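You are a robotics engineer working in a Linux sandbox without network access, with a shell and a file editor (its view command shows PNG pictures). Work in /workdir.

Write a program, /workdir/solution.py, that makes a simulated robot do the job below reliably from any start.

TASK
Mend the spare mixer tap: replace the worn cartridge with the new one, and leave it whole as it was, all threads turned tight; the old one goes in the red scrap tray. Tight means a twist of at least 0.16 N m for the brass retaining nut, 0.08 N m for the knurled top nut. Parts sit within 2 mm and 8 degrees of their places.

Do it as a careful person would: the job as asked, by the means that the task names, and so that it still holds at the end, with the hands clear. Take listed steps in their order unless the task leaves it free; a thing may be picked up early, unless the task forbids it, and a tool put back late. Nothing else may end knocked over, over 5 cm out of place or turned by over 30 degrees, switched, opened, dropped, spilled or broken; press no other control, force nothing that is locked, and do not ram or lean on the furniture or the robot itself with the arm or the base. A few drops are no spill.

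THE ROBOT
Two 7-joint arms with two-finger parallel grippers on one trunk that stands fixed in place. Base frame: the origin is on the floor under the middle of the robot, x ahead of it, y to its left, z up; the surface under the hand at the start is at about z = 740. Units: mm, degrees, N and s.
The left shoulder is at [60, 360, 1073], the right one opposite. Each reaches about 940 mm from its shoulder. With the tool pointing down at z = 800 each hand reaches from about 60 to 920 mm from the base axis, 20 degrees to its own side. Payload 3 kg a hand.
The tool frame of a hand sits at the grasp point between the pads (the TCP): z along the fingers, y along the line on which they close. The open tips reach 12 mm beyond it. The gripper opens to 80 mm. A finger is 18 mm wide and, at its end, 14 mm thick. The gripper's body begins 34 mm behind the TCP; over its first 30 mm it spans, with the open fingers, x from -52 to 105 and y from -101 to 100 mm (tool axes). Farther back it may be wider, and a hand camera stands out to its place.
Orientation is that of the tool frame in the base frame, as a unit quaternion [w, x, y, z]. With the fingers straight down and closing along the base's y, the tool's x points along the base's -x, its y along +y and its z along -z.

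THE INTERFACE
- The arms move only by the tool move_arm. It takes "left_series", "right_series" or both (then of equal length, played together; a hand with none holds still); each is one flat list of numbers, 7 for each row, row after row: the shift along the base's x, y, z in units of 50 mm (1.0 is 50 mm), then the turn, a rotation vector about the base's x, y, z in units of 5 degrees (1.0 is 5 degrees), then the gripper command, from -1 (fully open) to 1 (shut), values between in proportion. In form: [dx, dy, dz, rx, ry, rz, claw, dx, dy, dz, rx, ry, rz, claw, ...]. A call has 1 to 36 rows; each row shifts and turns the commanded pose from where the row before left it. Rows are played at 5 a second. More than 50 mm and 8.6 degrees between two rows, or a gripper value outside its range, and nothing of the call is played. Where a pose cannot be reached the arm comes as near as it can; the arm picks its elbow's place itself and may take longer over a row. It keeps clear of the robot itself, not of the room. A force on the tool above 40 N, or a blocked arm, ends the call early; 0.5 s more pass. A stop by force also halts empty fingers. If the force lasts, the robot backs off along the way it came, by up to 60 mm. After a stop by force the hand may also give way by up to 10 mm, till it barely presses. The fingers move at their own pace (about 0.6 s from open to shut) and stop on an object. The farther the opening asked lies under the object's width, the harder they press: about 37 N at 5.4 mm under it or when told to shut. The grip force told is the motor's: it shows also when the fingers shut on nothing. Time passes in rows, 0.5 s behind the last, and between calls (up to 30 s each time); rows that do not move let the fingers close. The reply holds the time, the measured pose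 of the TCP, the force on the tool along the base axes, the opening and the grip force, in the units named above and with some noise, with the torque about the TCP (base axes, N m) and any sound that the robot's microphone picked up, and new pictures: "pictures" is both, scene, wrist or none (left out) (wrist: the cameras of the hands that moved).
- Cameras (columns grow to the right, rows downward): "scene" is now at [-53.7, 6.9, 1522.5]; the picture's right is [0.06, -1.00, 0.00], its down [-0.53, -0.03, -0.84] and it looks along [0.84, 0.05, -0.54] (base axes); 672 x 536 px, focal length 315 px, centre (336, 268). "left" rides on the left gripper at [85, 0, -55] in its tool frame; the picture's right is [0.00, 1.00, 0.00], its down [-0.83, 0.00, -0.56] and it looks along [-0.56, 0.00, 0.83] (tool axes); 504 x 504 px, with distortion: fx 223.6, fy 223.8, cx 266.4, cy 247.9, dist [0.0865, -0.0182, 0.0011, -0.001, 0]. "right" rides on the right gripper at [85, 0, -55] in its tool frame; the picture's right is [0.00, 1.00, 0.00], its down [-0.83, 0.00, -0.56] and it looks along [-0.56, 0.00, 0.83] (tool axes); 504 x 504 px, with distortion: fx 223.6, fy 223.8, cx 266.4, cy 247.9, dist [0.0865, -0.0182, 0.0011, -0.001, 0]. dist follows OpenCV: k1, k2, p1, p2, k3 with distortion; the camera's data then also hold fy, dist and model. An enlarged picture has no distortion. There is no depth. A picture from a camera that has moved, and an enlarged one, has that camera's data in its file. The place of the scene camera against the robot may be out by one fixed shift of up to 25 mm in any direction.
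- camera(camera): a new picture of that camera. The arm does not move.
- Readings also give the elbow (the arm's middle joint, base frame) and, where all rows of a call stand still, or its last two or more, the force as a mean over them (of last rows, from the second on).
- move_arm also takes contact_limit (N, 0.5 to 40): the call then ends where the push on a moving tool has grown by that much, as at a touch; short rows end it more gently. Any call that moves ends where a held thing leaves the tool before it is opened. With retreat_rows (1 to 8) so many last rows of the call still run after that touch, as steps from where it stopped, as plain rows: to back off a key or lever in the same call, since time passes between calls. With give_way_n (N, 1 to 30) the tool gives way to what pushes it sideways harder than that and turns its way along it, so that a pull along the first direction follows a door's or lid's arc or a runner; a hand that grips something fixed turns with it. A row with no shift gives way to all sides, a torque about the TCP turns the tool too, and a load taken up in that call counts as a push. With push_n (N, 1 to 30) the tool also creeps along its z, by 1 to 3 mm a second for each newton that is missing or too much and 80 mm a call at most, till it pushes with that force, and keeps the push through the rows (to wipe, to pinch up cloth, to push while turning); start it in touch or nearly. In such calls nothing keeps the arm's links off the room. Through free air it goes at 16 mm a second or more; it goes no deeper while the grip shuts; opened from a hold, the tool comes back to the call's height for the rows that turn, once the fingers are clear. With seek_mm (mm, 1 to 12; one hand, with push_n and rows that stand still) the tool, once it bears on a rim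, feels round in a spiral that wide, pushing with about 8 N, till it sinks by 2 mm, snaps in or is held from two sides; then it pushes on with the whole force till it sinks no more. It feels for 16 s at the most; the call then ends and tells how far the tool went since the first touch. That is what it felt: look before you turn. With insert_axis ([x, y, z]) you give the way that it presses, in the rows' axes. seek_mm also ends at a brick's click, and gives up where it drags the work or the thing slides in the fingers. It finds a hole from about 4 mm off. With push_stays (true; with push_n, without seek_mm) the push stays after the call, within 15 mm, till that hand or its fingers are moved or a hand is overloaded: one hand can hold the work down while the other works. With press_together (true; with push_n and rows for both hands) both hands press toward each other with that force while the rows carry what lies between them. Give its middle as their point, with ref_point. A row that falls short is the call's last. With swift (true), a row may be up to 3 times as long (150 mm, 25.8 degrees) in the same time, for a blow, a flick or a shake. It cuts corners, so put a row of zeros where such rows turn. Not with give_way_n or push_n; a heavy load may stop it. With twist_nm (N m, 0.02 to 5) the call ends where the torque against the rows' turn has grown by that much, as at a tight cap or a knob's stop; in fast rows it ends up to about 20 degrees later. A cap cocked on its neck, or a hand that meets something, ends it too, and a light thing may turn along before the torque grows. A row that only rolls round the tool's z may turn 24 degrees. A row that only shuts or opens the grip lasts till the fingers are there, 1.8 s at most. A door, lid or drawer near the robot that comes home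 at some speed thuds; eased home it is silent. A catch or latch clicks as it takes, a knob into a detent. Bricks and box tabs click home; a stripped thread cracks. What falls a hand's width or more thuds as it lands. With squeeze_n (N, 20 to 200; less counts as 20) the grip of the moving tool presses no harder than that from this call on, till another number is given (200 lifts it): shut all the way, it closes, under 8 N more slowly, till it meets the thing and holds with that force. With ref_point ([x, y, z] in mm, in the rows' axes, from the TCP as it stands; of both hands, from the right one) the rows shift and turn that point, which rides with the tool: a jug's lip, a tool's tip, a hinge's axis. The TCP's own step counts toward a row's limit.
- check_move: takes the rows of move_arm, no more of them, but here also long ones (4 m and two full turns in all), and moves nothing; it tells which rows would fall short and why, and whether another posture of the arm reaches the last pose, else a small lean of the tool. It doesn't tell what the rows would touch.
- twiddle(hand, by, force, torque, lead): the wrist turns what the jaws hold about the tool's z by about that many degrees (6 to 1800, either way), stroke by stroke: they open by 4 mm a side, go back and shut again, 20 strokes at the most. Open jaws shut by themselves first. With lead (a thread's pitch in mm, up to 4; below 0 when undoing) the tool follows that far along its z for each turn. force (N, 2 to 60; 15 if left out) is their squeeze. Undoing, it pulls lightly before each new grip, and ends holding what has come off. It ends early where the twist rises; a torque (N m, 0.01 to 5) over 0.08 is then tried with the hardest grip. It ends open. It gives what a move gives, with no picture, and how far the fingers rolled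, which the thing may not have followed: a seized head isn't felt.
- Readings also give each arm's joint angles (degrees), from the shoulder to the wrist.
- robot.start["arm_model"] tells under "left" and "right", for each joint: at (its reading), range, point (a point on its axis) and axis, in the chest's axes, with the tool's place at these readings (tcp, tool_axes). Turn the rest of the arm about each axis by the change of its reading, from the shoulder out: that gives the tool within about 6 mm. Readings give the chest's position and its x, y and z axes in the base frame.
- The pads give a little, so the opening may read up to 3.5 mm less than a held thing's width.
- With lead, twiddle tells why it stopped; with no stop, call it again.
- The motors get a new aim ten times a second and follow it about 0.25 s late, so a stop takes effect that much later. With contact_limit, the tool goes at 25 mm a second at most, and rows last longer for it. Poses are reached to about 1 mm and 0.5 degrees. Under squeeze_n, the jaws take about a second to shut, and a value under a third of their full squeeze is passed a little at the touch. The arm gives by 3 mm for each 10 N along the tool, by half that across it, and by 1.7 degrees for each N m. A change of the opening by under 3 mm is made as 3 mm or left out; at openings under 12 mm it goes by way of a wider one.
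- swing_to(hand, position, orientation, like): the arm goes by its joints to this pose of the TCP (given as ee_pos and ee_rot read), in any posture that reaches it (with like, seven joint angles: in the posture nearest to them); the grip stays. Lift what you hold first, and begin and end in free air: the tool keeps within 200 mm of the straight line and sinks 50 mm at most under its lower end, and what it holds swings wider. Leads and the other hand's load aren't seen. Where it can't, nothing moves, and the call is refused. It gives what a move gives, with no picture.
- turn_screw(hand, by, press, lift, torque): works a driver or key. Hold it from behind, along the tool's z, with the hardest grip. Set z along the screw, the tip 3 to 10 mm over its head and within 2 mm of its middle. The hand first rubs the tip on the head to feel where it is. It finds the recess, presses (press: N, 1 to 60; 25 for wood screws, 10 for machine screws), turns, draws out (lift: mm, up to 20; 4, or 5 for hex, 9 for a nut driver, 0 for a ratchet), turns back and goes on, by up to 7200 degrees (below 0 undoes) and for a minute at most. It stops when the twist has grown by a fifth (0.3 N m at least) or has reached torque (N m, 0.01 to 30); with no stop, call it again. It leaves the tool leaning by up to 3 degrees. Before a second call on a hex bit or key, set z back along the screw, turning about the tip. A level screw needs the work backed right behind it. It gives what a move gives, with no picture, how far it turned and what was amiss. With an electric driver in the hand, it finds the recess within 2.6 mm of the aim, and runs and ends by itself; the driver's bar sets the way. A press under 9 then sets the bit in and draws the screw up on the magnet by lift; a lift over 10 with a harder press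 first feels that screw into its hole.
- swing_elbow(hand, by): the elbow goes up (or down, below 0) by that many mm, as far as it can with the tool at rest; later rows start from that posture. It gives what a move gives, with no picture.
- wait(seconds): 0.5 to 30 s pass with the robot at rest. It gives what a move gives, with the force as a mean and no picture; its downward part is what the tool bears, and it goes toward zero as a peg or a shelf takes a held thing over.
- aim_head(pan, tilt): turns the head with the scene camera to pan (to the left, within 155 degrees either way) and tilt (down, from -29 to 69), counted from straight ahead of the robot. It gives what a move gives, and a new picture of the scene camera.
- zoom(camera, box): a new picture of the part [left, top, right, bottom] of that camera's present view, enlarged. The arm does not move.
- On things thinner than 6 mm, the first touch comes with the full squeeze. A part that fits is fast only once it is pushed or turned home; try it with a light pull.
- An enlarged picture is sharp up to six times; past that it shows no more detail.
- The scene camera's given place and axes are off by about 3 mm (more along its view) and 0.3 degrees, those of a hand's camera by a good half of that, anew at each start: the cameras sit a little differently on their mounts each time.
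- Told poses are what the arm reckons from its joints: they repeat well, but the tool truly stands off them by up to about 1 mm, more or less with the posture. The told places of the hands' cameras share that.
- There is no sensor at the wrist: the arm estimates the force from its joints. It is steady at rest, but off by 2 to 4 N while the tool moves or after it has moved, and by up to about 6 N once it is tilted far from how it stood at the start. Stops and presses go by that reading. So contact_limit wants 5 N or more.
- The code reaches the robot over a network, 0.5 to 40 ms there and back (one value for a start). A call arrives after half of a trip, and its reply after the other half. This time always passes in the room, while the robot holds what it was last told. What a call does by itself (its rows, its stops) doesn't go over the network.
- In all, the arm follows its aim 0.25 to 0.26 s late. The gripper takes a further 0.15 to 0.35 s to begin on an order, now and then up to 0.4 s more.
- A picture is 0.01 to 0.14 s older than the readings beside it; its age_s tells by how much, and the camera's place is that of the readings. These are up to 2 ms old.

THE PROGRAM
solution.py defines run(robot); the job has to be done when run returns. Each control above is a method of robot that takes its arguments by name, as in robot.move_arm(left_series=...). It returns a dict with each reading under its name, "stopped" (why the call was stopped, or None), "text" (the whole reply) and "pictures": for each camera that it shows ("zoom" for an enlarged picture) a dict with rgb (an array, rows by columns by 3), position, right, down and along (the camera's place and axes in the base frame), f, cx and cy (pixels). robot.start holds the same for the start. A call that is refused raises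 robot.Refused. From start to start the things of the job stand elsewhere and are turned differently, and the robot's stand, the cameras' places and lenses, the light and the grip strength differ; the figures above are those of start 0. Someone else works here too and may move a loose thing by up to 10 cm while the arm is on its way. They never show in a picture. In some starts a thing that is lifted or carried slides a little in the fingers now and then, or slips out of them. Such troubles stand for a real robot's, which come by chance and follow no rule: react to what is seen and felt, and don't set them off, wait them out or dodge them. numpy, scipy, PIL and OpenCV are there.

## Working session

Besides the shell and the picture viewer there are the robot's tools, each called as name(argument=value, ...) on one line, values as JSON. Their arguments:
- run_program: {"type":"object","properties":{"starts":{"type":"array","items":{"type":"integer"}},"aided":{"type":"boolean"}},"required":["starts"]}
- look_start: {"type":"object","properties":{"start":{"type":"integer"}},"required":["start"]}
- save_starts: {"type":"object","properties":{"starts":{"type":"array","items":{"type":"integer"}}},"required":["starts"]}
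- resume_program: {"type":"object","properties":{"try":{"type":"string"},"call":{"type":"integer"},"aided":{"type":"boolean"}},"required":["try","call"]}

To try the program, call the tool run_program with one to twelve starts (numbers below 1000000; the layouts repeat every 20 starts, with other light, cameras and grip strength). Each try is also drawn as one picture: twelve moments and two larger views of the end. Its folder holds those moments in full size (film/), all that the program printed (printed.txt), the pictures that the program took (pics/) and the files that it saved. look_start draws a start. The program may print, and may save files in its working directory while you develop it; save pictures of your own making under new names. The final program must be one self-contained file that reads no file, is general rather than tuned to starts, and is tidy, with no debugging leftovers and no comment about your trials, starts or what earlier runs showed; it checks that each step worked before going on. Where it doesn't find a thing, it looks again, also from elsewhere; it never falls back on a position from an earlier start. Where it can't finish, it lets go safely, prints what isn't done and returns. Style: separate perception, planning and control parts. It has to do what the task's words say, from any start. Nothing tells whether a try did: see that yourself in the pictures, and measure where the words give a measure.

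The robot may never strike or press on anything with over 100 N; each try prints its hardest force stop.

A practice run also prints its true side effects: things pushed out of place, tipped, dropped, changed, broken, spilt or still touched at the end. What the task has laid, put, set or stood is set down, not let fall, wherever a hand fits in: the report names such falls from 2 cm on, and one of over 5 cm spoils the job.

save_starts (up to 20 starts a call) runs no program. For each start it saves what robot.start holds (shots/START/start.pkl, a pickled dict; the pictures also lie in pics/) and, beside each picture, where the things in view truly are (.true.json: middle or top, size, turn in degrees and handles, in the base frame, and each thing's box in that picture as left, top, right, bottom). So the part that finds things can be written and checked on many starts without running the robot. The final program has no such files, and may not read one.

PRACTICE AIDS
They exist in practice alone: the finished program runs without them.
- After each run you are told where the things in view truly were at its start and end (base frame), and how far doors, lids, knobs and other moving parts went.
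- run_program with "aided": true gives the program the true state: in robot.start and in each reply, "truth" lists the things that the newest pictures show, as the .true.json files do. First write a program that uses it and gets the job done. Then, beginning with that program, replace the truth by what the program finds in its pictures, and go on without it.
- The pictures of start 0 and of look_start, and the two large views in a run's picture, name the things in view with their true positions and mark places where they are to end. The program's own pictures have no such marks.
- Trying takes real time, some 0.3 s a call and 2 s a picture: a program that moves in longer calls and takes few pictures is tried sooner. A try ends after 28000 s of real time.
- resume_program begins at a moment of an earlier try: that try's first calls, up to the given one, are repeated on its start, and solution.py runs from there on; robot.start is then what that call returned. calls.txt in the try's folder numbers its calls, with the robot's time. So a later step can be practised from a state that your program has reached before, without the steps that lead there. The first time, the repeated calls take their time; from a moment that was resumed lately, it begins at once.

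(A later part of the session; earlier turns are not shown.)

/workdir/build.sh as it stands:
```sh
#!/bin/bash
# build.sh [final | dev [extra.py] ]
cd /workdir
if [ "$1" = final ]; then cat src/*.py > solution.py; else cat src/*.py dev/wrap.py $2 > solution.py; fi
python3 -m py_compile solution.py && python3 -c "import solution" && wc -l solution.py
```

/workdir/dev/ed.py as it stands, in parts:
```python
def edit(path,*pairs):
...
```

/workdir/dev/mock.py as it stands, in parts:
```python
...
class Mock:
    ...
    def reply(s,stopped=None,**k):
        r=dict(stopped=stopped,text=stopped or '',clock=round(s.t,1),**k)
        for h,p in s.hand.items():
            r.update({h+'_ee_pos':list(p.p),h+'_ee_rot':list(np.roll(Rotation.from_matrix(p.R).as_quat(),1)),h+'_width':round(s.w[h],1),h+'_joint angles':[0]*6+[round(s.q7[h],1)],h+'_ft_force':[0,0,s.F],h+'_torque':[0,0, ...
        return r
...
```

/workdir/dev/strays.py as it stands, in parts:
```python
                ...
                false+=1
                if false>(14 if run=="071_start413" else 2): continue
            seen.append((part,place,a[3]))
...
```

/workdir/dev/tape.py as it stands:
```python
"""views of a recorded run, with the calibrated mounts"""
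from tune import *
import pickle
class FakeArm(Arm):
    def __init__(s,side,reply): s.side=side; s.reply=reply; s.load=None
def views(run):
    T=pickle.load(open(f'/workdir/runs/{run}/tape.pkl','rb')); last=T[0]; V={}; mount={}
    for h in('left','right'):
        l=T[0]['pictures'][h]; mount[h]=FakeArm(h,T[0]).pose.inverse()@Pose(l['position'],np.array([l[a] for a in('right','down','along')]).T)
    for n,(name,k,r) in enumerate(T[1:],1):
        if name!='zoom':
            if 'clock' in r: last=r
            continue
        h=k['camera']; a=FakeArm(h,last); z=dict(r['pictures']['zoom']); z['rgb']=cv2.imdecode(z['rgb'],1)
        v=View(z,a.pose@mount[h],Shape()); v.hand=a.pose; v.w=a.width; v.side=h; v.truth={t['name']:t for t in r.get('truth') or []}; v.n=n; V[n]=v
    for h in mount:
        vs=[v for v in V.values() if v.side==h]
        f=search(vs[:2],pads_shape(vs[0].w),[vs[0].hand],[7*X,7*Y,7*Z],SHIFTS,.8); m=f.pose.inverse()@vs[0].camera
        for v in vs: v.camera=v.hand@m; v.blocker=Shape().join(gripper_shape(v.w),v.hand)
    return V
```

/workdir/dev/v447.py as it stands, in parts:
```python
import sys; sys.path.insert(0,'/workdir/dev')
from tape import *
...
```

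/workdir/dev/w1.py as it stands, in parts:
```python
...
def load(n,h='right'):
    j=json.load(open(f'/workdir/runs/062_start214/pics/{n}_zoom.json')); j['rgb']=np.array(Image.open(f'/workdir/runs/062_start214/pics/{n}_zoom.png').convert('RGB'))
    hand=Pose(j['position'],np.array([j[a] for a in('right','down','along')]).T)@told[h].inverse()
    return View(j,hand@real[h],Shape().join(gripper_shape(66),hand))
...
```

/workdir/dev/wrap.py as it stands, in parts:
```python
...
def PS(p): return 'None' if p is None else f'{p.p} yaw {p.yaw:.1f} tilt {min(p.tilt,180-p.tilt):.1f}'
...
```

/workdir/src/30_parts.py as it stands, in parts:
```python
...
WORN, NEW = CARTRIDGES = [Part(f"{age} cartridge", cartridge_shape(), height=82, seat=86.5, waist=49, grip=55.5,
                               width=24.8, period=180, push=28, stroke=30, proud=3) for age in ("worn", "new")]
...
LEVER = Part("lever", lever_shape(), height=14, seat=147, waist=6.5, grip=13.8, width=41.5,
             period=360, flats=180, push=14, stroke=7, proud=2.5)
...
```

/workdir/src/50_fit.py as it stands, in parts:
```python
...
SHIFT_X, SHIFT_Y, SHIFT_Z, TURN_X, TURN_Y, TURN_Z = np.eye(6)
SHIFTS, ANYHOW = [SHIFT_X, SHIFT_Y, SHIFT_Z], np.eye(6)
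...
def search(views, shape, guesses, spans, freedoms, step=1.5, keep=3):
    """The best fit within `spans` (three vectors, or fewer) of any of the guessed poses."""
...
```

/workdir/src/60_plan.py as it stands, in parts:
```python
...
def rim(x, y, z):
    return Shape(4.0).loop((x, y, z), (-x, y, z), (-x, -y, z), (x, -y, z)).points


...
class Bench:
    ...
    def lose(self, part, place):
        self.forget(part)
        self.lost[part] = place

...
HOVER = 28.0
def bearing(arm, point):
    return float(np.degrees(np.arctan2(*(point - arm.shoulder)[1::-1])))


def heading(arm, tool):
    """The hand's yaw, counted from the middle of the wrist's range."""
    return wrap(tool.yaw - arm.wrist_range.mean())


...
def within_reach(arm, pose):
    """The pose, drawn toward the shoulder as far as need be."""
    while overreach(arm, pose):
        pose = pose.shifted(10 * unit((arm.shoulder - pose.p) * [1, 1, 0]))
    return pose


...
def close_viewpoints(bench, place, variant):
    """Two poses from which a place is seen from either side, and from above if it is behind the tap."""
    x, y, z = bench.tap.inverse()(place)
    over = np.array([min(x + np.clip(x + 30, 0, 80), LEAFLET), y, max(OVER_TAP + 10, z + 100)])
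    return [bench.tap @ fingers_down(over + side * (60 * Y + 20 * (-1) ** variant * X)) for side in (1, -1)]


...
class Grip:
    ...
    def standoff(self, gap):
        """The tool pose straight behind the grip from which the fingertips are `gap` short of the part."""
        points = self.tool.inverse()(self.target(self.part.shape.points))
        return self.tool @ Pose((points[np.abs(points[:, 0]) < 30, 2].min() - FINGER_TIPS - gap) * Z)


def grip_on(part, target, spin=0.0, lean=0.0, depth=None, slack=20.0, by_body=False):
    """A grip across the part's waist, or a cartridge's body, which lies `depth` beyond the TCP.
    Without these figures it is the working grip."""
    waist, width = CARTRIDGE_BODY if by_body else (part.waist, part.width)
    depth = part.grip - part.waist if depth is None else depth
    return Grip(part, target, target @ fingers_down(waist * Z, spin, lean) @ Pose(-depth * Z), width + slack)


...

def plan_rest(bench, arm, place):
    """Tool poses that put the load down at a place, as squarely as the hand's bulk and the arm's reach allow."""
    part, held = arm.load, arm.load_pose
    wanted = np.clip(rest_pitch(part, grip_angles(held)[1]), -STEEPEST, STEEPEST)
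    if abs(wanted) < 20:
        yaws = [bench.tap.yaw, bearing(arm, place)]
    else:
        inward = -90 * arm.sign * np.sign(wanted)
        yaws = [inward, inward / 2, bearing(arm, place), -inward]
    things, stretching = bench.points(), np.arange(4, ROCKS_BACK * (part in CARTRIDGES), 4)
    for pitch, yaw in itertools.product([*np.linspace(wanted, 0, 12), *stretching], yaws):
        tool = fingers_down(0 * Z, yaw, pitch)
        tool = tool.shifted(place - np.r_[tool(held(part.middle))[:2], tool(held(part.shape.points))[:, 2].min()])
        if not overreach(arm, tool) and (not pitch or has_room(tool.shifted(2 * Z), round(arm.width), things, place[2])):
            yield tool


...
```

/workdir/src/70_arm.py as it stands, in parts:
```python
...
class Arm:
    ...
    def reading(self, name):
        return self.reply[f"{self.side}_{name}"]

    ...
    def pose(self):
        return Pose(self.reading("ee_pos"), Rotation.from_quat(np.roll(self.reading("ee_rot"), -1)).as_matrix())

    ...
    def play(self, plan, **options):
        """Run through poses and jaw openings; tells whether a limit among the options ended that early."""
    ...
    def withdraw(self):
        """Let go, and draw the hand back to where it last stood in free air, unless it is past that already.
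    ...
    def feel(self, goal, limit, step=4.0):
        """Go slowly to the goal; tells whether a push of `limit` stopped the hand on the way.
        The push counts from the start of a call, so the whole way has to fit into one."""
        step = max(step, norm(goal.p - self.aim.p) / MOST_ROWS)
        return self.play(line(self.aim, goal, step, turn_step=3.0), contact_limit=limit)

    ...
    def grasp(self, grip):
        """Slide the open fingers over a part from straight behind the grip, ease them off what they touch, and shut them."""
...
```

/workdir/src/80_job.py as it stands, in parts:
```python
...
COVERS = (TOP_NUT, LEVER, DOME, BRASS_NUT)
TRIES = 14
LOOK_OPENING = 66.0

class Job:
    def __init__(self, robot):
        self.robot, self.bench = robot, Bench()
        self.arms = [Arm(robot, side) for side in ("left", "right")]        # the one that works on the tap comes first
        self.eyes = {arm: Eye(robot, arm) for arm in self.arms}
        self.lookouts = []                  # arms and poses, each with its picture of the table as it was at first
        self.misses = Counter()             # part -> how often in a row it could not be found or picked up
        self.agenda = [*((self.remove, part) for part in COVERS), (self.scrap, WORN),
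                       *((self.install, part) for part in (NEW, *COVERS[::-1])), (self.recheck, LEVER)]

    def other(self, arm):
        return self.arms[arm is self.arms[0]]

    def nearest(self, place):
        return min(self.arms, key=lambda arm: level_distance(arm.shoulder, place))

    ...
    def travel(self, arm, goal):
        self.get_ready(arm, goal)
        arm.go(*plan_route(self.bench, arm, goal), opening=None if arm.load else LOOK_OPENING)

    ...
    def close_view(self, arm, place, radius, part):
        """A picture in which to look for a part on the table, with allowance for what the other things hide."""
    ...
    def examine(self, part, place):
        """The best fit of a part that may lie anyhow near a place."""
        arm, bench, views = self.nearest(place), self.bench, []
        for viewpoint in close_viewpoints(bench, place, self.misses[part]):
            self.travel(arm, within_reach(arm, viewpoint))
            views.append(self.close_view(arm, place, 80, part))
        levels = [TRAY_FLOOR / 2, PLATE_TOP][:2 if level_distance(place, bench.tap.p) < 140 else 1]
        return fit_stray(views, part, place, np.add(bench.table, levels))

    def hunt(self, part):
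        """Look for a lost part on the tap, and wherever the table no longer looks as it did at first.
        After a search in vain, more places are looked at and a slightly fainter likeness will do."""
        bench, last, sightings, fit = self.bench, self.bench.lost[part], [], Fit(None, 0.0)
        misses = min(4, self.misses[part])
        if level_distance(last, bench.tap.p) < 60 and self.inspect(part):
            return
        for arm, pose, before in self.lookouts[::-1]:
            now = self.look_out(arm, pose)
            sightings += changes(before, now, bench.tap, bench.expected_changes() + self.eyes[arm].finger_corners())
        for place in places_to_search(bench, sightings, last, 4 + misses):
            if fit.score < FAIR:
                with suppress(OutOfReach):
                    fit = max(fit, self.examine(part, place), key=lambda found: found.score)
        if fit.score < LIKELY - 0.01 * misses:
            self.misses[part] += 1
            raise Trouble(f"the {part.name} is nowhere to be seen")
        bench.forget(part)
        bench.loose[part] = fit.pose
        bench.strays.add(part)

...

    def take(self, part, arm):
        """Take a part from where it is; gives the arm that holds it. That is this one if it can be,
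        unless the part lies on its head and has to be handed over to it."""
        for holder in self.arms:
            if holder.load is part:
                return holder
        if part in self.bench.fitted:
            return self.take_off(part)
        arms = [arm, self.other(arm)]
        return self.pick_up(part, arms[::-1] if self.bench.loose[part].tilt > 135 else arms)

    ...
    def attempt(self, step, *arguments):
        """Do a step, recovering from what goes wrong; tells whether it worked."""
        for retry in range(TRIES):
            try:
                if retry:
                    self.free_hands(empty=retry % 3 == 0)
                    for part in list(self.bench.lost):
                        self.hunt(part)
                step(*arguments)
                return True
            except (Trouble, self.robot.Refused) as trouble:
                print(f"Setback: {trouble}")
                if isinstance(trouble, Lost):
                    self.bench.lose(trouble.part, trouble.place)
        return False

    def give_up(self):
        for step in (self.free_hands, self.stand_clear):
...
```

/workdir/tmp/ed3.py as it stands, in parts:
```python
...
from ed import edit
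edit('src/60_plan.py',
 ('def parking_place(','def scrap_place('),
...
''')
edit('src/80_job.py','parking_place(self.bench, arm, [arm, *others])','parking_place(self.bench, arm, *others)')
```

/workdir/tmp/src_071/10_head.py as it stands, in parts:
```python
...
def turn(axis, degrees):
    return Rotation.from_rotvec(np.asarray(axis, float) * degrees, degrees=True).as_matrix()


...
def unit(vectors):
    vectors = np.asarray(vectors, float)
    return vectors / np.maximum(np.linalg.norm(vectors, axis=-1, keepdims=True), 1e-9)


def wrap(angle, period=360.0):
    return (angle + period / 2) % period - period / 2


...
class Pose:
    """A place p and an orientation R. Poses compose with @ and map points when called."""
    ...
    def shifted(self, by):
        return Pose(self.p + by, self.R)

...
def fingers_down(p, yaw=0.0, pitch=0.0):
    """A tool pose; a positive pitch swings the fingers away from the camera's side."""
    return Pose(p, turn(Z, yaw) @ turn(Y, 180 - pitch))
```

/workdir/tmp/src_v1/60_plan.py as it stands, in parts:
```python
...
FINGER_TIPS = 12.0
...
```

View /workdir/tmp/m.png

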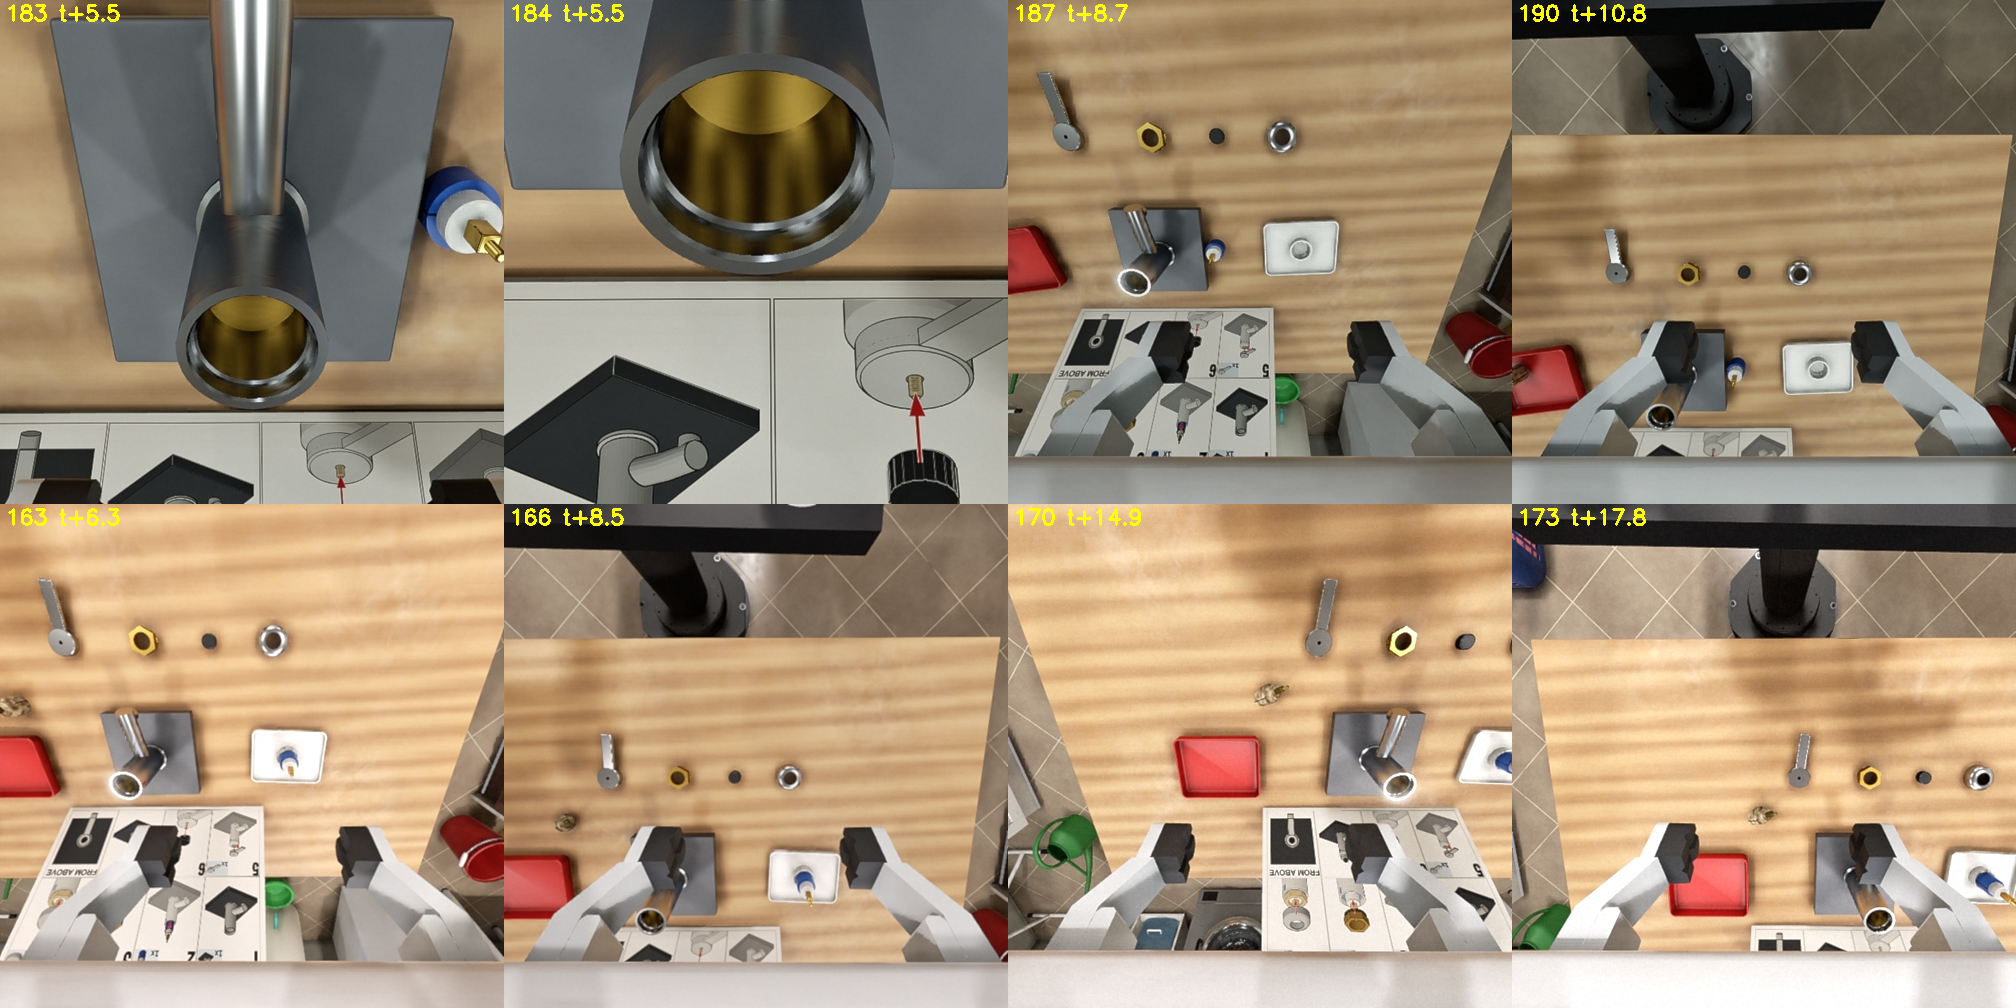

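```bash
cd /workdir/dev; cat > v445.py <<'E'
import sys; sys.path.insert(0,'/workdir/dev')
from tape import *
rows=[]
for run,n0,n1 in(('075_start445',178,196),('071_start413',158,175)):
    T=pickle.load(open(f'/workdir/runs/{run}/tape.pkl','rb')); ims=[]; t0=T[n0][2]['clock']
    for n in range(n0,n0+80):
        name,k,r=T[n]
        if name=='zoom' and n>n1:
            im=cv2.imdecode(r['pictures']['zoom']['rgb'],1); cv2.putText(im,f'{n} t+{t-t0:.1f}',(5,20),0,.7,(255,255,0),2); ims.append(im)
        elif 'clock' in r: t=r['clock']
    rows.append(np.hstack(ims[:4]))
cv2.imwrite('/workdir/tmp/m.png',np.vstack(rows)[...,::-1])
E
python3 v445.py; cd ..; grep -n "examined" -B5 -m1 runs/075_start445/log.txt runs/071_start413/log.txt | cut -c1-200
```

```text
runs/075_start445/log.txt-231-    #201 attempt<<genexpr> score 0.06 [775.98 199.23 776.75] yaw 123.5 tilt 4.8 (6 guesses 0.5s)
runs/075_start445/log.txt-232-    #201 attempt<<genexpr> score 0.08 [798.09 174.14 769.59] yaw 21.9 tilt 88.0 (360 guesses 11.1s)
runs/075_start445/log.txt-233-    #201 attempt<<genexpr> score 0.07 [801.27 204.82 835.77] yaw -56.9 tilt 4.5 (6 guesses 0.3s)
runs/075_start445/log.txt-234-    #201 attempt<fit_stray score 0.08 [803.66 173.04 755.36] yaw 30.2 tilt 89.0 (618 guesses 18.0s)
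runs/075_start445/log.txt-235-    #201 attempt<fit_stray score 0.10 [814.42 180.5  772.33] yaw 150.1 tilt 38.5 (618 guesses 14.9s)
runs/075_start445/log.txt:236:   = examined [804.3  217.28 763.89] 0.0 [802.26 173.74 758.02] yaw -151.1 tilt 87.8 92
--
runs/071_start413/log.txt-95-  86 wait l n0  t 148.4 [581.4  83.8 944.1] yaw 1.0 tilt 0.3 q7 31.9 F [0.3, 1.1, 1.1] Tz -0.01 w 66.1 g 0.1 
runs/071_start413/log.txt-96-  88 move l n3  t 149.5 [543.3 -36.8 944.7] yaw 1.1 tilt 0.3 q7 45.0 F [1.2, 2.0, -0.3] Tz 0.02 w 66.1 g 0.0 
runs/071_start413/log.txt-97-  89 wait l n0  t 150.5 [543.  -36.4 944.7] yaw 1.0 tilt 0.1 q7 44.7 F [1.8, 0.0, -0.2] Tz 0.02 w 66.1 g 0.0 
runs/071_start413/log.txt-98-    #87 attempt<<genexpr> score 0.66 [586.88  16.41 730.26] yaw -6.0 tilt 0.6 (60 guesses 2.0s)
runs/071_start413/log.txt-99-    #87 attempt<<genexpr> score 0.32 [587.96  16.44 753.02] yaw 174.8 tilt 3.5 (60 guesses 1.5s)
runs/071_start413/log.txt:100:   = examined [561.84  23.94 745.18] 0.66 [586.89  16.48 730.25] yaw -6.0 tilt 0.0 0
```

View /workdir/tmp/m.png

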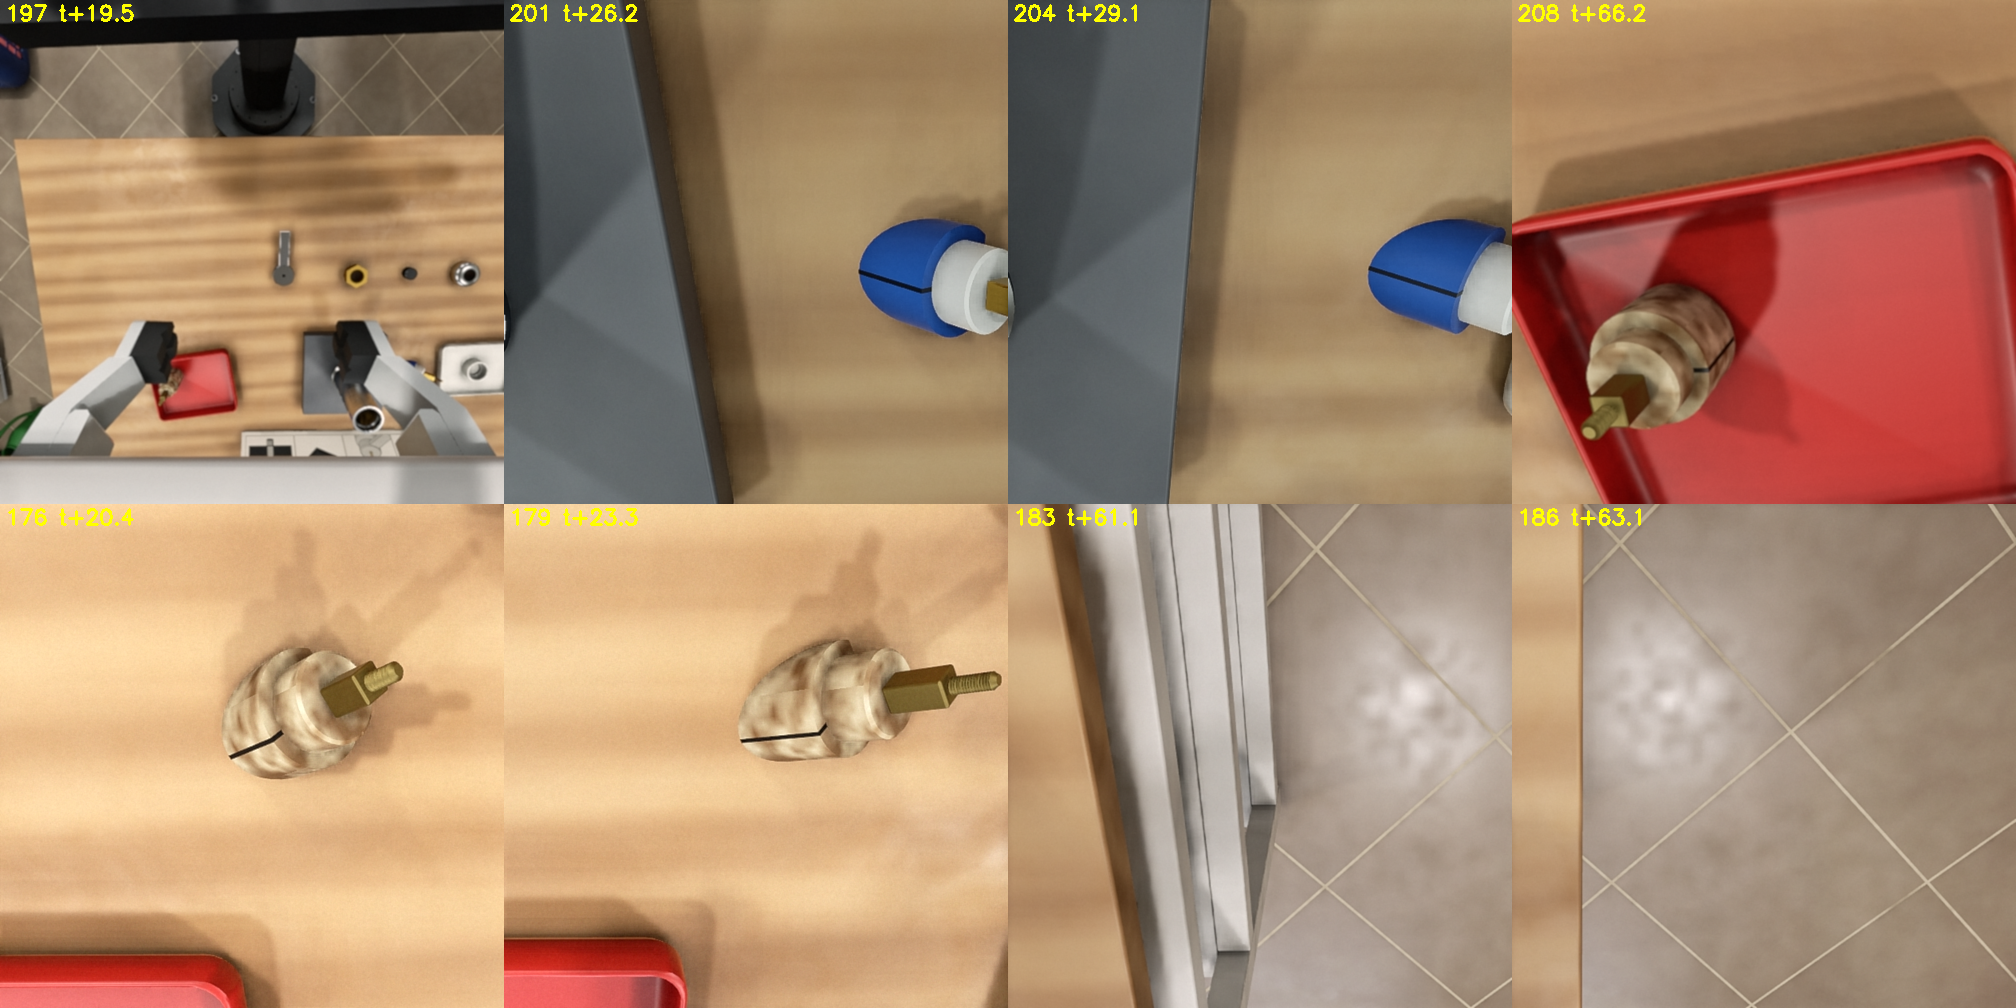

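```bash
cd /workdir; python3 - <<'E'
import sys; sys.path.insert(0,'dev')
from ed import edit
edit('src/60_plan.py','def plan_rest(bench, arm, place):','''def stands_on_rim(part, pose):
    return part is LEVER and abs(pose.R[2, 1]) > 0.8


def plan_nudge(pose, onto_head):
    """Where the shut fingers begin and end a push that tips the lever off its rim, onto its foot or its head."""
    way = unit(pose.R[:, 2] * (1, 1, 0)) * (1 if onto_head else -1)
    tool = fingers_down(pose(LEVER.middle) + (FINGER_TIPS + 10) * Z, wrap(np.degrees(np.arctan2(way[1], way[0])), 90))
    return tool.shifted(-30 * way), tool.shifted(5 * way)


def plan_rest(bench, arm, place):''')
edit('src/80_job.py','''    def take(self, part, arm):''','''    def tip_over(self, part):
        """Lay the lever flat, since it cannot be gripped while it stands on its rim."""
        start, end = plan_nudge(self.bench.loose[part], onto_head=self.misses[part] % 3 == 2)
        arm = self.nearest(start.p)
        self.travel(arm, start.shifted(HOVER * Z))
        arm.play([0.0])
        if not arm.feel(start, 8):
            arm.feel(end, 8, 2)
        arm.withdraw()
        self.bench.lose(part, self.bench.loose[part](part.centroid))
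        self.hunt(part)

    def take(self, part, arm):''',
'''        arms = [arm, self.other(arm)]
''','''        if stands_on_rim(part, self.bench.loose[part]):
            self.tip_over(part)
        arms = [arm, self.other(arm)]
''',
'''        self.misses = Counter()             # part -> how often in a row it could not be found or picked up
''','''        self.misses = Counter()             # part -> how often in a row it could not be picked up
        self.vain_hunts = 0                 # how often in a row a lost part was not found
''',
'close_viewpoints(bench, place, self.misses[part])','close_viewpoints(bench, place, self.misses[part] + self.vain_hunts)',
'''        misses = min(4, self.misses[part])
''','','4 + misses','4 + self.vain_hunts','''LIKELY - 0.01 * misses:
            self.misses[part] += 1
''','''LIKELY - 0.015 * self.vain_hunts:
            self.vain_hunts += 1
''','''        bench.loose[part] = fit.pose
''','''        bench.loose[part], self.vain_hunts = fit.pose, 0
''','TRIES = 14\n','TRIES, HUNTS = 14, 4\n',
'''                    self.bench.lose(trouble.part, trouble.place)
''','''                    self.bench.lose(trouble.part, trouble.place)
                if self.vain_hunts >= HUNTS:
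                    break
''')
E
echo "_REPLAY=('075_start449',76)" > tmp/rp.py; ./build.sh dev tmp/rp.py
```

```text
2055 solution.py
```

resume_program(try="075_start449", call=76)

```text
start 449: the program ran to its end; ended at 828 s after 355 calls; force stops 0; side effects: none; picture: runs/076_start449/film.png
truly, at the start (base frame, mm): spare mixer tap middle [691.0, 305.0, 798.0], turned -85.0 degrees; new cartridge middle [682.0, 577.0, 780.0], turned -76.0 degrees; tap lever middle [670.0, 303.0, 891.0], turned -85.0 degrees; dome cover middle [703.0, 305.0, 871.0], turned -85.0 degrees; knurled top nut middle [703.0, 305.0, 901.0], turned -85.0 degrees; red scrap tray top [749.0, 7.0, 738.0], turned -92.0 degrees; spares tray middle [682.0, 577.0, 743.0], turned -76.0 degrees
truly, at the end (base frame, mm): spare mixer tap middle [692.0, 305.0, 798.0], turned -85.0 degrees; new cartridge middle [703.0, 305.0, 861.0], turned -82.0 degrees; tap lever middle [671.0, 302.0, 891.0], turned -84.0 degrees; dome cover middle [703.0, 306.0, 871.0], turned -86.0 degrees; knurled top nut middle [703.0, 306.0, 901.0], turned -88.0 degrees; worn cartridge middle [729.0, 47.0, 779.0], turned -79.0 degrees; red scrap tray top [749.0, 7.0, 738.0], turned -92.0 degrees
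Setback: the lever slipped out of the fingers
Setback: the left arm was stopped in row 10 (left hand): the held thing left the tool; the commanded pose is now the measured one
The tap is mended, and the worn cartridge is in the scrap tray.
```

```bash
cd /workdir; grep -n "> tip_over" -A34 runs/076_start449/log.txt | cut -c1-220; grep -n "the left arm was stopped" -B4 -A14 runs/076_start449/log.txt | cut -c1-260
```

```text
387:> tip_over lever
388-  326 move l n9  t 634.6 [494.2 184.9 804.4] yaw 28.1 tilt 0.2 q7 62.5 F [0.7, -0.5, -0.8] Tz -0.09 w 66.9 g 0.1 
389-  327 move l n1  t 635.9 [494.1 184.9 804.4] yaw 28.1 tilt 0.2 q7 62.5 F [0.5, -0.6, -0.4] Tz -0.1 w 0.0 g 25.5 
390-  328 move l n7 {'contact_limit': 8} t 637.8 [494.4 184.9 776.1] yaw 28.1 tilt 0.2 q7 65.0 F [-1.3, -0.7, 0.6] Tz 0.01 w 0.0 g 25.7 
391-  329 move l n18 {'contact_limit': 8} t 642.0 [510.2 153.8 776.2] yaw 28.1 tilt 0.2 q7 67.0 F [-0.6, 1.0, -0.8] Tz -0.07 w 0.0 g 25.7 
392-  330 move l n4  t 643.7 [494.2 185.5 804. ] yaw 23.5 tilt 0.2 q7 57.5 F [-1.3, -0.8, -0.3] Tz -0.07 w 16.0 g 0.1 
393-> hunt lever
394-  331 move l n11  t 646.8 [ 567.4  496.2 1113.3] yaw 4.9 tilt 9.8 q7 -9.1 F [0.6, -1.1, -0.3] Tz -0.13 w 65.5 g 0.0 
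395-  332 wait l n0  t 647.8 [ 566.9  495.7 1113.2] yaw 4.9 tilt 9.8 q7 -8.9 F [0.2, -1.1, 0.0] Tz -0.13 w 65.5 g 0.0 
396-  334 move l n3  t 649.0 [ 430.   454.4 1113.3] yaw 4.5 tilt 24.9 q7 -9.2 F [1.2, 0.8, -0.1] Tz 0.03 w 65.5 g 0.1 
397-  335 wait l n0  t 650.0 [ 429.9  454.2 1113.5] yaw 4.6 tilt 25.0 q7 -9.0 F [0.8, 0.6, 0.4] Tz 0.04 w 65.5 g 0.2 
398-  337 move l n4  t 651.4 [ 420.5  420.1 1090. ] yaw -0.2 tilt 0.4 q7 -14.3 F [0.0, 0.4, 1.7] Tz -0.01 w 65.5 g 0.1 
399-  338 move r n13  t 655.0 [ 600.3   98.  1112.6] yaw 5.1 tilt 10.1 q7 37.0 F [-0.4, -3.1, 2.2] Tz 0.03 w 66.1 g 0.0 
400-  339 wait r n0  t 656.0 [ 600.3   98.7 1112.7] yaw 5.1 tilt 10.1 q7 37.0 F [-1.5, -1.7, 1.1] Tz 0.06 w 66.1 g 0.1 
401-  341 move r n3  t 657.2 [ 458.   114.5 1113. ] yaw 4.9 tilt 25.0 q7 43.4 F [1.0, -1.2, -0.3] Tz 0.08 w 66.1 g 0.0 
402-  342 wait r n0  t 658.2 [ 458.2  115.  1113.1] yaw 4.9 tilt 25.1 q7 43.4 F [0.5, -2.2, 1.1] Tz 0.0 w 66.1 g 0.1 
403-  344 move r n12  t 661.2 [ 419.5 -420.1 1090.7] yaw 0.1 tilt 0.3 q7 -3.3 F [-0.3, -1.1, -0.9] Tz -0.03 w 66.1 g 0.0 
404-  345 move l n7  t 663.9 [509.1 187.  947.6] yaw 4.5 tilt 0.1 q7 25.1 F [-1.5, -0.8, -0.4] Tz -0.15 w 65.5 g 0.1 
405-  346 wait l n0  t 664.9 [509.2 186.9 947.6] yaw 4.5 tilt 0.1 q7 25.1 F [-1.5, -0.7, -0.4] Tz -0.15 w 65.5 g 0.1 
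406-  348 move l n3  t 666.1 [478.8  63.6 947.6] yaw 4.5 tilt 0.3 q7 43.6 F [-0.3, 1.1, 0.4] Tz -0.13 w 65.5 g 0.1 
407-  349 wait l n0  t 667.1 [479.2  64.3 947.9] yaw 4.4 tilt 0.1 q7 43.2 F [-0.4, 0.6, 0.1] Tz -0.09 w 65.5 g 0.1 
408-    #347 attempt<<genexpr> score 0.62 [521.62 114.68 734.1 ] yaw -7.0 tilt 1.0 (60 guesses 1.9s)
409-    #347 attempt<<genexpr> score 0.18 [459.5  122.58 756.95] yaw -85.3 tilt 89.6 (120 guesses 3.2s)
410-    #347 attempt<<genexpr> score 0.37 [520.55 115.51 750.42] yaw 173.7 tilt 7.5 (60 guesses 1.4s)
411-   = examined [494.71 124.68 748.28] 0.64 [521.75 114.73 734.04] yaw -7.5 tilt 0.0 0
412-> pick_up lever 
413-   = grip left [521.75 114.73 747.84] yaw -7.5 tilt 0.0 spin, lean [0. 0.] open 61.5
414-  352 move l n5  t 674.7 [521.4 115.7 781.3] yaw -7.5 tilt 0.1 q7 41.9 F [-0.4, 0.4, -0.6] Tz -0.13 w 65.5 g 0.1 
415-  353 wait l n0  t 675.7 [521.4 115.7 780.3] yaw -7.5 tilt 0.1 q7 41.9 F [-0.2, -0.2, -0.7] Tz -0.1 w 65.5 g 0.1 
416-    #354 fit_part<measure_loose score 0.86 [521.58 114.24 733.75] yaw -8.1 tilt 0.0 (1 guesses 0.1s)
417-    #354 turned_to_handle<fit_part score 0.85 [521.66 114.25 733.7 ] yaw -8.3 tilt 0.2 (1 guesses 0.0s)
418-   = grip left [521.52 114.26 747.62] yaw -9.2 tilt 0.0 spin, lean [0. 0.] open 61.5
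419-  356 move l n2  t 678.6 [522.  114.  767.9] yaw -9.1 tilt 0.3 q7 41.6 F [-0.5, 0.6, 0.0] Tz 0.04 w 61.6 g 0.1 
420-  357 wait l n0  t 679.6 [521.9 114.  767.8] yaw -9.1 tilt 0.3 q7 41.6 F [-0.4, 0.7, -0.1] Tz 0.03 w 61.6 g 0.0 
421-  358 move l n6 {'contact_limit': 10} t 681.3 [522.2 113.6 748.1] yaw -9.1 tilt 0.3 q7 43.0 F [0.3, -0.7, 1.1] Tz 0.02 w 61.6 g 0.2 
240-  200 wait l n0  t 457.2 [682.  576.1 841.2] yaw 14.4 tilt 0.1 q7 -1.0 F [-0.6, 0.1, -0.4] Tz 0.08 w 44.8 g 0.1 
241-  201 move l n12 {'contact_limit': 10} t 460.1 [682.4 576.  793.8] yaw 14.4 tilt 0.1 q7 0.4 F [-0.4, -1.7, 0.6] Tz 0.08 w 44.8 g 0.0 
242-  202 move l n1 {'squeeze_n': 200} t 461.7 [682.4 576.1 793.8] yaw 14.4 tilt 0.1 q7 0.3 F [-0.6, -1.9, 0.6] Tz 0.08 w 24.9 g 32.7 
243-  203 move l n13 {'contact_limit': 15} t 463.9 [682.4 576.2 806.9] yaw 14.4 tilt 0.1 q7 0.2 F [-0.3, -0.8, -2.0] Tz -0.02 w 8.4 g 32.7 ['stopped in row 10 (left hand): the held thing left the tool; the commanded pose is now the measured one']
244:! pick_up new cartridge  the left arm was stopped in row 10 (left hand): the held thing left the tool; the commanded pose is now the measured one
245-> free_hands 
246-  204 move r n1  t 465.6 [ 420.3 -418.8 1089.7] yaw 0.2 tilt 0.3 q7 -3.0 F [1.0, 1.0, 0.6] Tz 0.09 w 80.1 g 0.1 
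247-  205 move l n6  t 467.3 [682.5 576.3 806.9] yaw 14.4 tilt 0.1 q7 0.2 F [0.2, -0.2, -0.8] Tz -0.07 w 11.5 g 0.0 
248-  206 move l n4  t 469.0 [682.7 577.3 841.1] yaw 13.2 tilt 0.3 q7 -1.3 F [-0.5, -0.8, -0.3] Tz -0.19 w 27.4 g 0.0 
249-> install new cartridge
250-> pick_up new cartridge 
251-   = grip left [682.65 576.78 794.46] yaw 14.3 tilt 0.0 spin, lean [-0.  0.] open 44.8
252-  208 move l n3  t 470.8 [682.8 577.2 852.4] yaw 14.3 tilt 0.3 q7 -0.5 F [-0.6, 0.7, -1.9] Tz -0.16 w 66.4 g 0.0 
253-  209 wait l n0  t 471.8 [682.  576.9 853.3] yaw 14.3 tilt 0.3 q7 -0.5 F [-0.2, 0.4, -1.8] Tz -0.19 w 66.4 g 0.1 
254-    #210 fit_part<measure_loose score 0.83 [682.5  577.61 738.56] yaw 14.0 tilt 0.0 (1 guesses 0.1s)
255-   = grip left [682.5  577.61 794.06] yaw 14.0 tilt 0.0 spin, lean [-0.  0.] open 44.8
256-  212 move l n2  t 473.6 [682.9 577.2 840.9] yaw 13.7 tilt 0.2 q7 -0.9 F [0.0, -1.2, 1.1] Tz -0.16 w 44.5 g 0.0 
257-  213 wait l n0  t 474.6 [682.6 577.4 840.6] yaw 13.7 tilt 0.2 q7 -0.9 F [-0.3, -0.7, 1.0] Tz -0.17 w 44.5 g 0.1 
258-  214 move l n12 {'contact_limit': 10} t 477.5 [682.7 577.5 794.4] yaw 13.7 tilt 0.2 q7 -0.5 F [-0.3, -0.5, 1.8] Tz -0.05 w 44.5 g 0.3 
```

```bash
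cd /workdir/dev; cat > v446.py <<'E'
import sys; sys.path.insert(0,'/workdir/dev')
from tape import *
import time
def pack(v): return dict(pic=dict(f=v.f,cx=v.centre[0]+.5,cy=v.centre[1]+.5,rgb=cv2.imencode('.png',v.rgb)[1]),cam=(v.camera.p,v.camera.R),hand=(v.hand.p,v.hand.R),w=v.w)
out=[]
for run,ks,place,table in(('071_start413',(176,179),[670.67,-64.3,745],730.1),('075_start445',(183,201,204),[804,240,764],748.9)):
    V=views(run)
    for k in ks:
        t=time.process_time(); out.append((run,k,place,table,pack(V[k])))
        g=[Pose(np.r_[place[:2],table-10],turn(Z,h)@turn(Y,40)@turn(Z,90)) for h in range(0,360,10)]
        f=search([V[k]],WORN.shape,g,[50*X,50*Y],ANYHOW,2.5,keep=6)
        print(k,round(f.score,2),f.pose.p,f.pose.tilt,f.pose.R[:,2],f.pose.R[2],time.process_time()-t)
pickle.dump(out,open('/workdir/tmp/sunk.pkl','wb'))
E
python3 v446.py; grep -n "^  17[4-9] " ../runs/071_start413/log.txt | cut -c1-160
```

```text
176 0.5 [671.37 -63.74 712.69] 40.84705982007729 [-0.35  0.55  0.76] [-0.02  0.65  0.76] 0.6910562419999997
179 0.4 [670.16 -56.59 706.63] 44.425331174672316 [-0.37  0.6   0.71] [0.02 0.7  0.71] 0.7753939110000001
183 0.27 [835.59 233.07 729.74] 39.72403511953429 [-0.61  0.2   0.77] [-0.04  0.64  0.77] 0.29132392799999973
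201 0.65 [818.39 257.67 728.99] 42.04855563726025 [0.03 0.67 0.74] [-0.01  0.67  0.74] 0.6363929729999995
204 0.49 [821.53 272.53 726.72] 34.98139533730673 [-0.01  0.57  0.82] [-0.04  0.57  0.82] 0.759940426
205:  174 move r n5  t 301.5 [690.1  -4.1 944.6] yaw 1.0 tilt 0.3 q7 31.7 F [-1.3, -0.3, 2.5] Tz 0.07 w 66.1 g 0.1 
206:  175 wait r n0  t 302.5 [689.7  -4.2 944.2] yaw 1.0 tilt 0.2 q7 31.8 F [-0.8, -0.6, 1.0] Tz 0.15 w 66.1 g 0.0 
207:  177 move r n3  t 304.4 [ 651.1 -124.2  943.8] yaw 1.0 tilt 0.2 q7 23.3 F [-0.9, -0.8, -0.5] Tz -0.01 w 66.1 g 0.0 
208:  178 wait r n0  t 305.4 [ 651.2 -124.2  943.8] yaw 1.0 tilt 0.2 q7 23.3 F [-0.9, -1.0, -0.5] Tz -0.01 w 66.1 g 0.0 
```

```bash
cd /workdir; cp -r src tmp/src_076; cat > tmp/rp.py <<'E'
_REPLAY=('071_start413',173)
def _stuck(view,part,place,table,span):
    g=[Pose(np.r_[place[:2],table-19],turn(Z,h)@turn(Y,41)@turn(Z,90)) for h in range(0,360,10)]
    return search([view],part.shape,g,[span*X,span*Y],[SHIFT_X,SHIFT_Y,TURN_X,TURN_Y,TURN_Z],2.5,keep=6)
def _ex(self,part,place):
    arm,bench=self.nearest(place),self.bench
    self.travel(arm,within_reach(arm,fingers_down(np.r_[place[:2],bench.table+214])))
    f=_stuck(self.close_view(arm,place,110,part),part,place,bench.table,60); t=arm.reply['clock']; print(f.score,PS(f.pose),t)
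    spin=min((90,-90),key=lambda s:abs(heading(arm,grip_on(part,f.pose,s).tool)-bearing(arm,place)))
    for k in range(3):
        self.travel(arm,grip_on(part,f.pose,spin).standoff(50 if k==0 else 30))
        g=_stuck(self.close_view(arm,f.pose(part.middle),60,part),part,f.pose.p,bench.table,30); v=(g.pose.p-f.pose.p)/(arm.reply['clock']-t); f=g; t=arm.reply['clock']; print(f.score,PS(f.pose),t,v)
    try: arm.grasp(grip_on(part,f.pose.shifted(v*6.5),spin))
    except Trouble as e: print(e)
    print(arm.reply['clock'],arm.width)
    for k in range(22):
        arm.play([arm.aim.shifted(2*Z)]); print(arm.pose.p,arm.reading('ft_force'),arm.width)
    raise SystemError
def _HOOK(job,name,a):
    if name=='hunt' and a[0] is WORN: Job.examine=_ex
E
./build.sh dev tmp/rp.py
```

```text
2074 solution.py
```

resume_program(try="071_start413", call=173)

```text
start 413: the program ran to its end; ended at 401 s after 56 calls; force stops 0; side effects: bt worn does not stay where it was left; picture: runs/077_start413/film.png
truly, at the start (base frame, mm): spare mixer tap middle [771.0, 136.0, 794.0], turned -89.0 degrees; new cartridge middle [785.0, 394.0, 776.0], turned -91.0 degrees; tap lever middle [750.0, 136.0, 888.0], turned -89.0 degrees; dome cover middle [782.0, 136.0, 867.0], turned -89.0 degrees; knurled top nut middle [782.0, 136.0, 898.0], turned -89.0 degrees; red scrap tray top [810.0, -158.0, 734.0], turned -87.0 degrees
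truly, at the end (base frame, mm): spare mixer tap middle [771.0, 136.0, 794.0], turned -89.0 degrees; new cartridge middle [785.0, 394.0, 776.0], turned -91.0 degrees; tap lever middle [531.0, 17.0, 742.0], turned -82.0 degrees; brass retaining nut middle [576.0, 171.0, 739.0], turned -94.0 degrees; dome cover middle [579.0, 358.0, 739.0], turned -89.0 degrees; knurled top nut middle [580.0, 254.0, 737.0], turned -86.0 degrees; worn cartridge middle [493.0, 136.0, 753.0], turned -46.0 degrees; red scrap tray top [813.0, -158.0, 734.0], turned -89.0 degrees; teal mailer left inner wall middle [574.0, 636.0, 587.0], turned to -0.0 degrees (shut 90.0, open 0.0); teal mailer left wall top middle [575.0, 602.0, 587.0], turned to -0.0 degrees (shut 90.0, open 0.0); teal mailer left back ear middle [663.0, 559.0, 587.0], turned to 0.0 degrees (shut 90.0, open 0.0); teal mailer left outer wall middle [576.0, 567.0, 587.0], turned to 0.0 degrees (shut 90.0, open 0.0); teal mailer left lid wing middle [751.0, 551.0, 587.0], turned to 0.0 degrees (shut 90.0, open 0.0); teal mailer back wall middle [667.0, 444.0, 587.0], turned to -0.0 degrees (shut 90.0, open 0.0); teal mailer middle [579.0, 442.0, 587.0], turned -89.0 degrees; teal mailer lid middle [753.0, 446.0, 587.0], turned to -0.0 degrees (shut 90.0, open 0.0)
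truly, parts that move: teal mailer left inner wall turns from 90 (shut) to 0 (open) degrees: -0 at the start, -0 to -0 on the way, -0 at the end; teal mailer left wall top turns from 90 (shut) to 0 (open) degrees: -0 at the start, -0 to -0 on the way, -0 at the end; teal mailer left outer wall turns from 90 (shut) to 0 (open) degrees: 0 at the start, 0 to 0 on the way, 0 at the end; teal mailer left back ear turns from 90 (shut) to 0 (open) degrees: 0 at the start, 0 to 0 on the way, 0 at the end; teal mailer left lid wing turns from 90 (shut) to 0 (open) degrees: 0 at the start, 0 to 0 on the way, 0 at the end; teal mailer back wall turns from 90 (shut) to 0 (open) degrees: -0 at the start, -0 to -0 on the way, -0 at the end; teal mailer lid turns from 90 (shut) to 0 (open) degrees: -0 at the start, -0 to -0 on the way, -0 at the end; teal mailer tuck flap turns from 90 (shut) to 0 (open) degrees: -0 at the start, -0 to -0 on the way, -0 at the end
Setback: the lever slipped out of the fingers
Setback: the worn cartridge does not come off
Setback: the worn cartridge slipped out of the fingers
0.16234612464904785 [ 731.19 -108.61  711.08] yaw -30.5 tilt 49.1 330.1
0.07365088164806366 [ 702.38 -141.8   711.08] yaw 81.1 tilt 38.9 334.6 [-6.4  -7.38  0.  ]
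0.187509223818779 [759.74 751.19 711.08] yaw -76.5 tilt 42.3 349.7
0.21551188826560974 [774.98 751.29 711.08] yaw 97.2 tilt 40.5 353.3 [4.23 0.03 0.  ]
0.3274456262588501 [653.43 748.02 711.08] yaw -102.5 tilt 42.2 367.4
0.169678196310997 [637.19 744.9  711.08] yaw -106.6 tilt 43.6 371.8 [-3.69 -0.71  0.  ]
0.16621248424053192 [628.58 747.15 711.08] yaw -154.5 tilt 42.3 374.1 [-3.74  0.98  0.  ]
0.12434476613998413 [643.66 765.38 711.08] yaw -79.6 tilt 40.4 376.9 [5.38 6.51 0.  ]
the fingers shut to 0.0 mm, which is not the worn cartridge
385.1 0.0
[643.  811.7 755.4] [-1.7, -1.4, 0.7] 0.0
[643.  811.8 757.3] [-0.4, 0.1, 0.1] 0.0
[643.2 812.  759.5] [0.0, 0.7, -0.6] 0.0
[643.2 812.2 761.3] [-1.0, -0.8, -0.2] 0.0
[642.9 812.3 763.4] [-1.5, -0.9, -0.2] 0.0
[643.1 812.2 765.3] [-1.0, -0.3, 0.2] 0.0
[643.  812.2 767.2] [0.2, 0.7, -0.6] 0.0
[643.1 812.  769.3] [-0.9, 1.3, -1.1] 0.0
[643.2 812.1 771.3] [0.0, -0.9, -2.1] 0.0
[643.2 812.  773.2] [-1.1, -0.8, -2.2] 0.0
[643.3 812.1 775.5] [-0.2, 0.4, -1.1] 0.0
[643.2 811.9 777.3] [-0.7, -0.2, -0.5] 0.0
[643.2 811.8 779.8] [0.5, -0.3, 0.4] 0.0
[643.3 811.9 781.6] [-0.4, -0.4, -0.1] 0.0
[643.1 812.1 783.2] [0.8, -1.3, 0.1] 0.0
[643.2 812.2 785.3] [-0.6, -1.4, -1.1] 0.0
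[643.2 812.1 787.5] [-0.9, -0.4, 0.2] 0.0
[643.  812.  789.4] [-0.6, -0.2, -0.2] 0.0
[643.3 812.3 791.3] [-0.5, -1.2, 0.3] 0.0
[643.1 812.1 793. ] [0.2, -0.9, -0.3] 0.0
[643.3 811.9 795.2] [-0.8, -0.1, 0.3] 0.0
[643.1 812.  797.1] [-0.8, 0.3, -0.7] 0.0
ine 2032, in g
    try: r=fn(s,*a,**k)
           ~~^^^^^^^^^^
  File "solution.py", line 1726, in hunt
    fit = max(fit, self.examine(part, place), key=lambda found: found.score)
                   ~~~~~~~~~~~~^^^^^^^^^^^^^
  File "solution.py", line 2072, in _ex
    raise SystemError
SystemError
```

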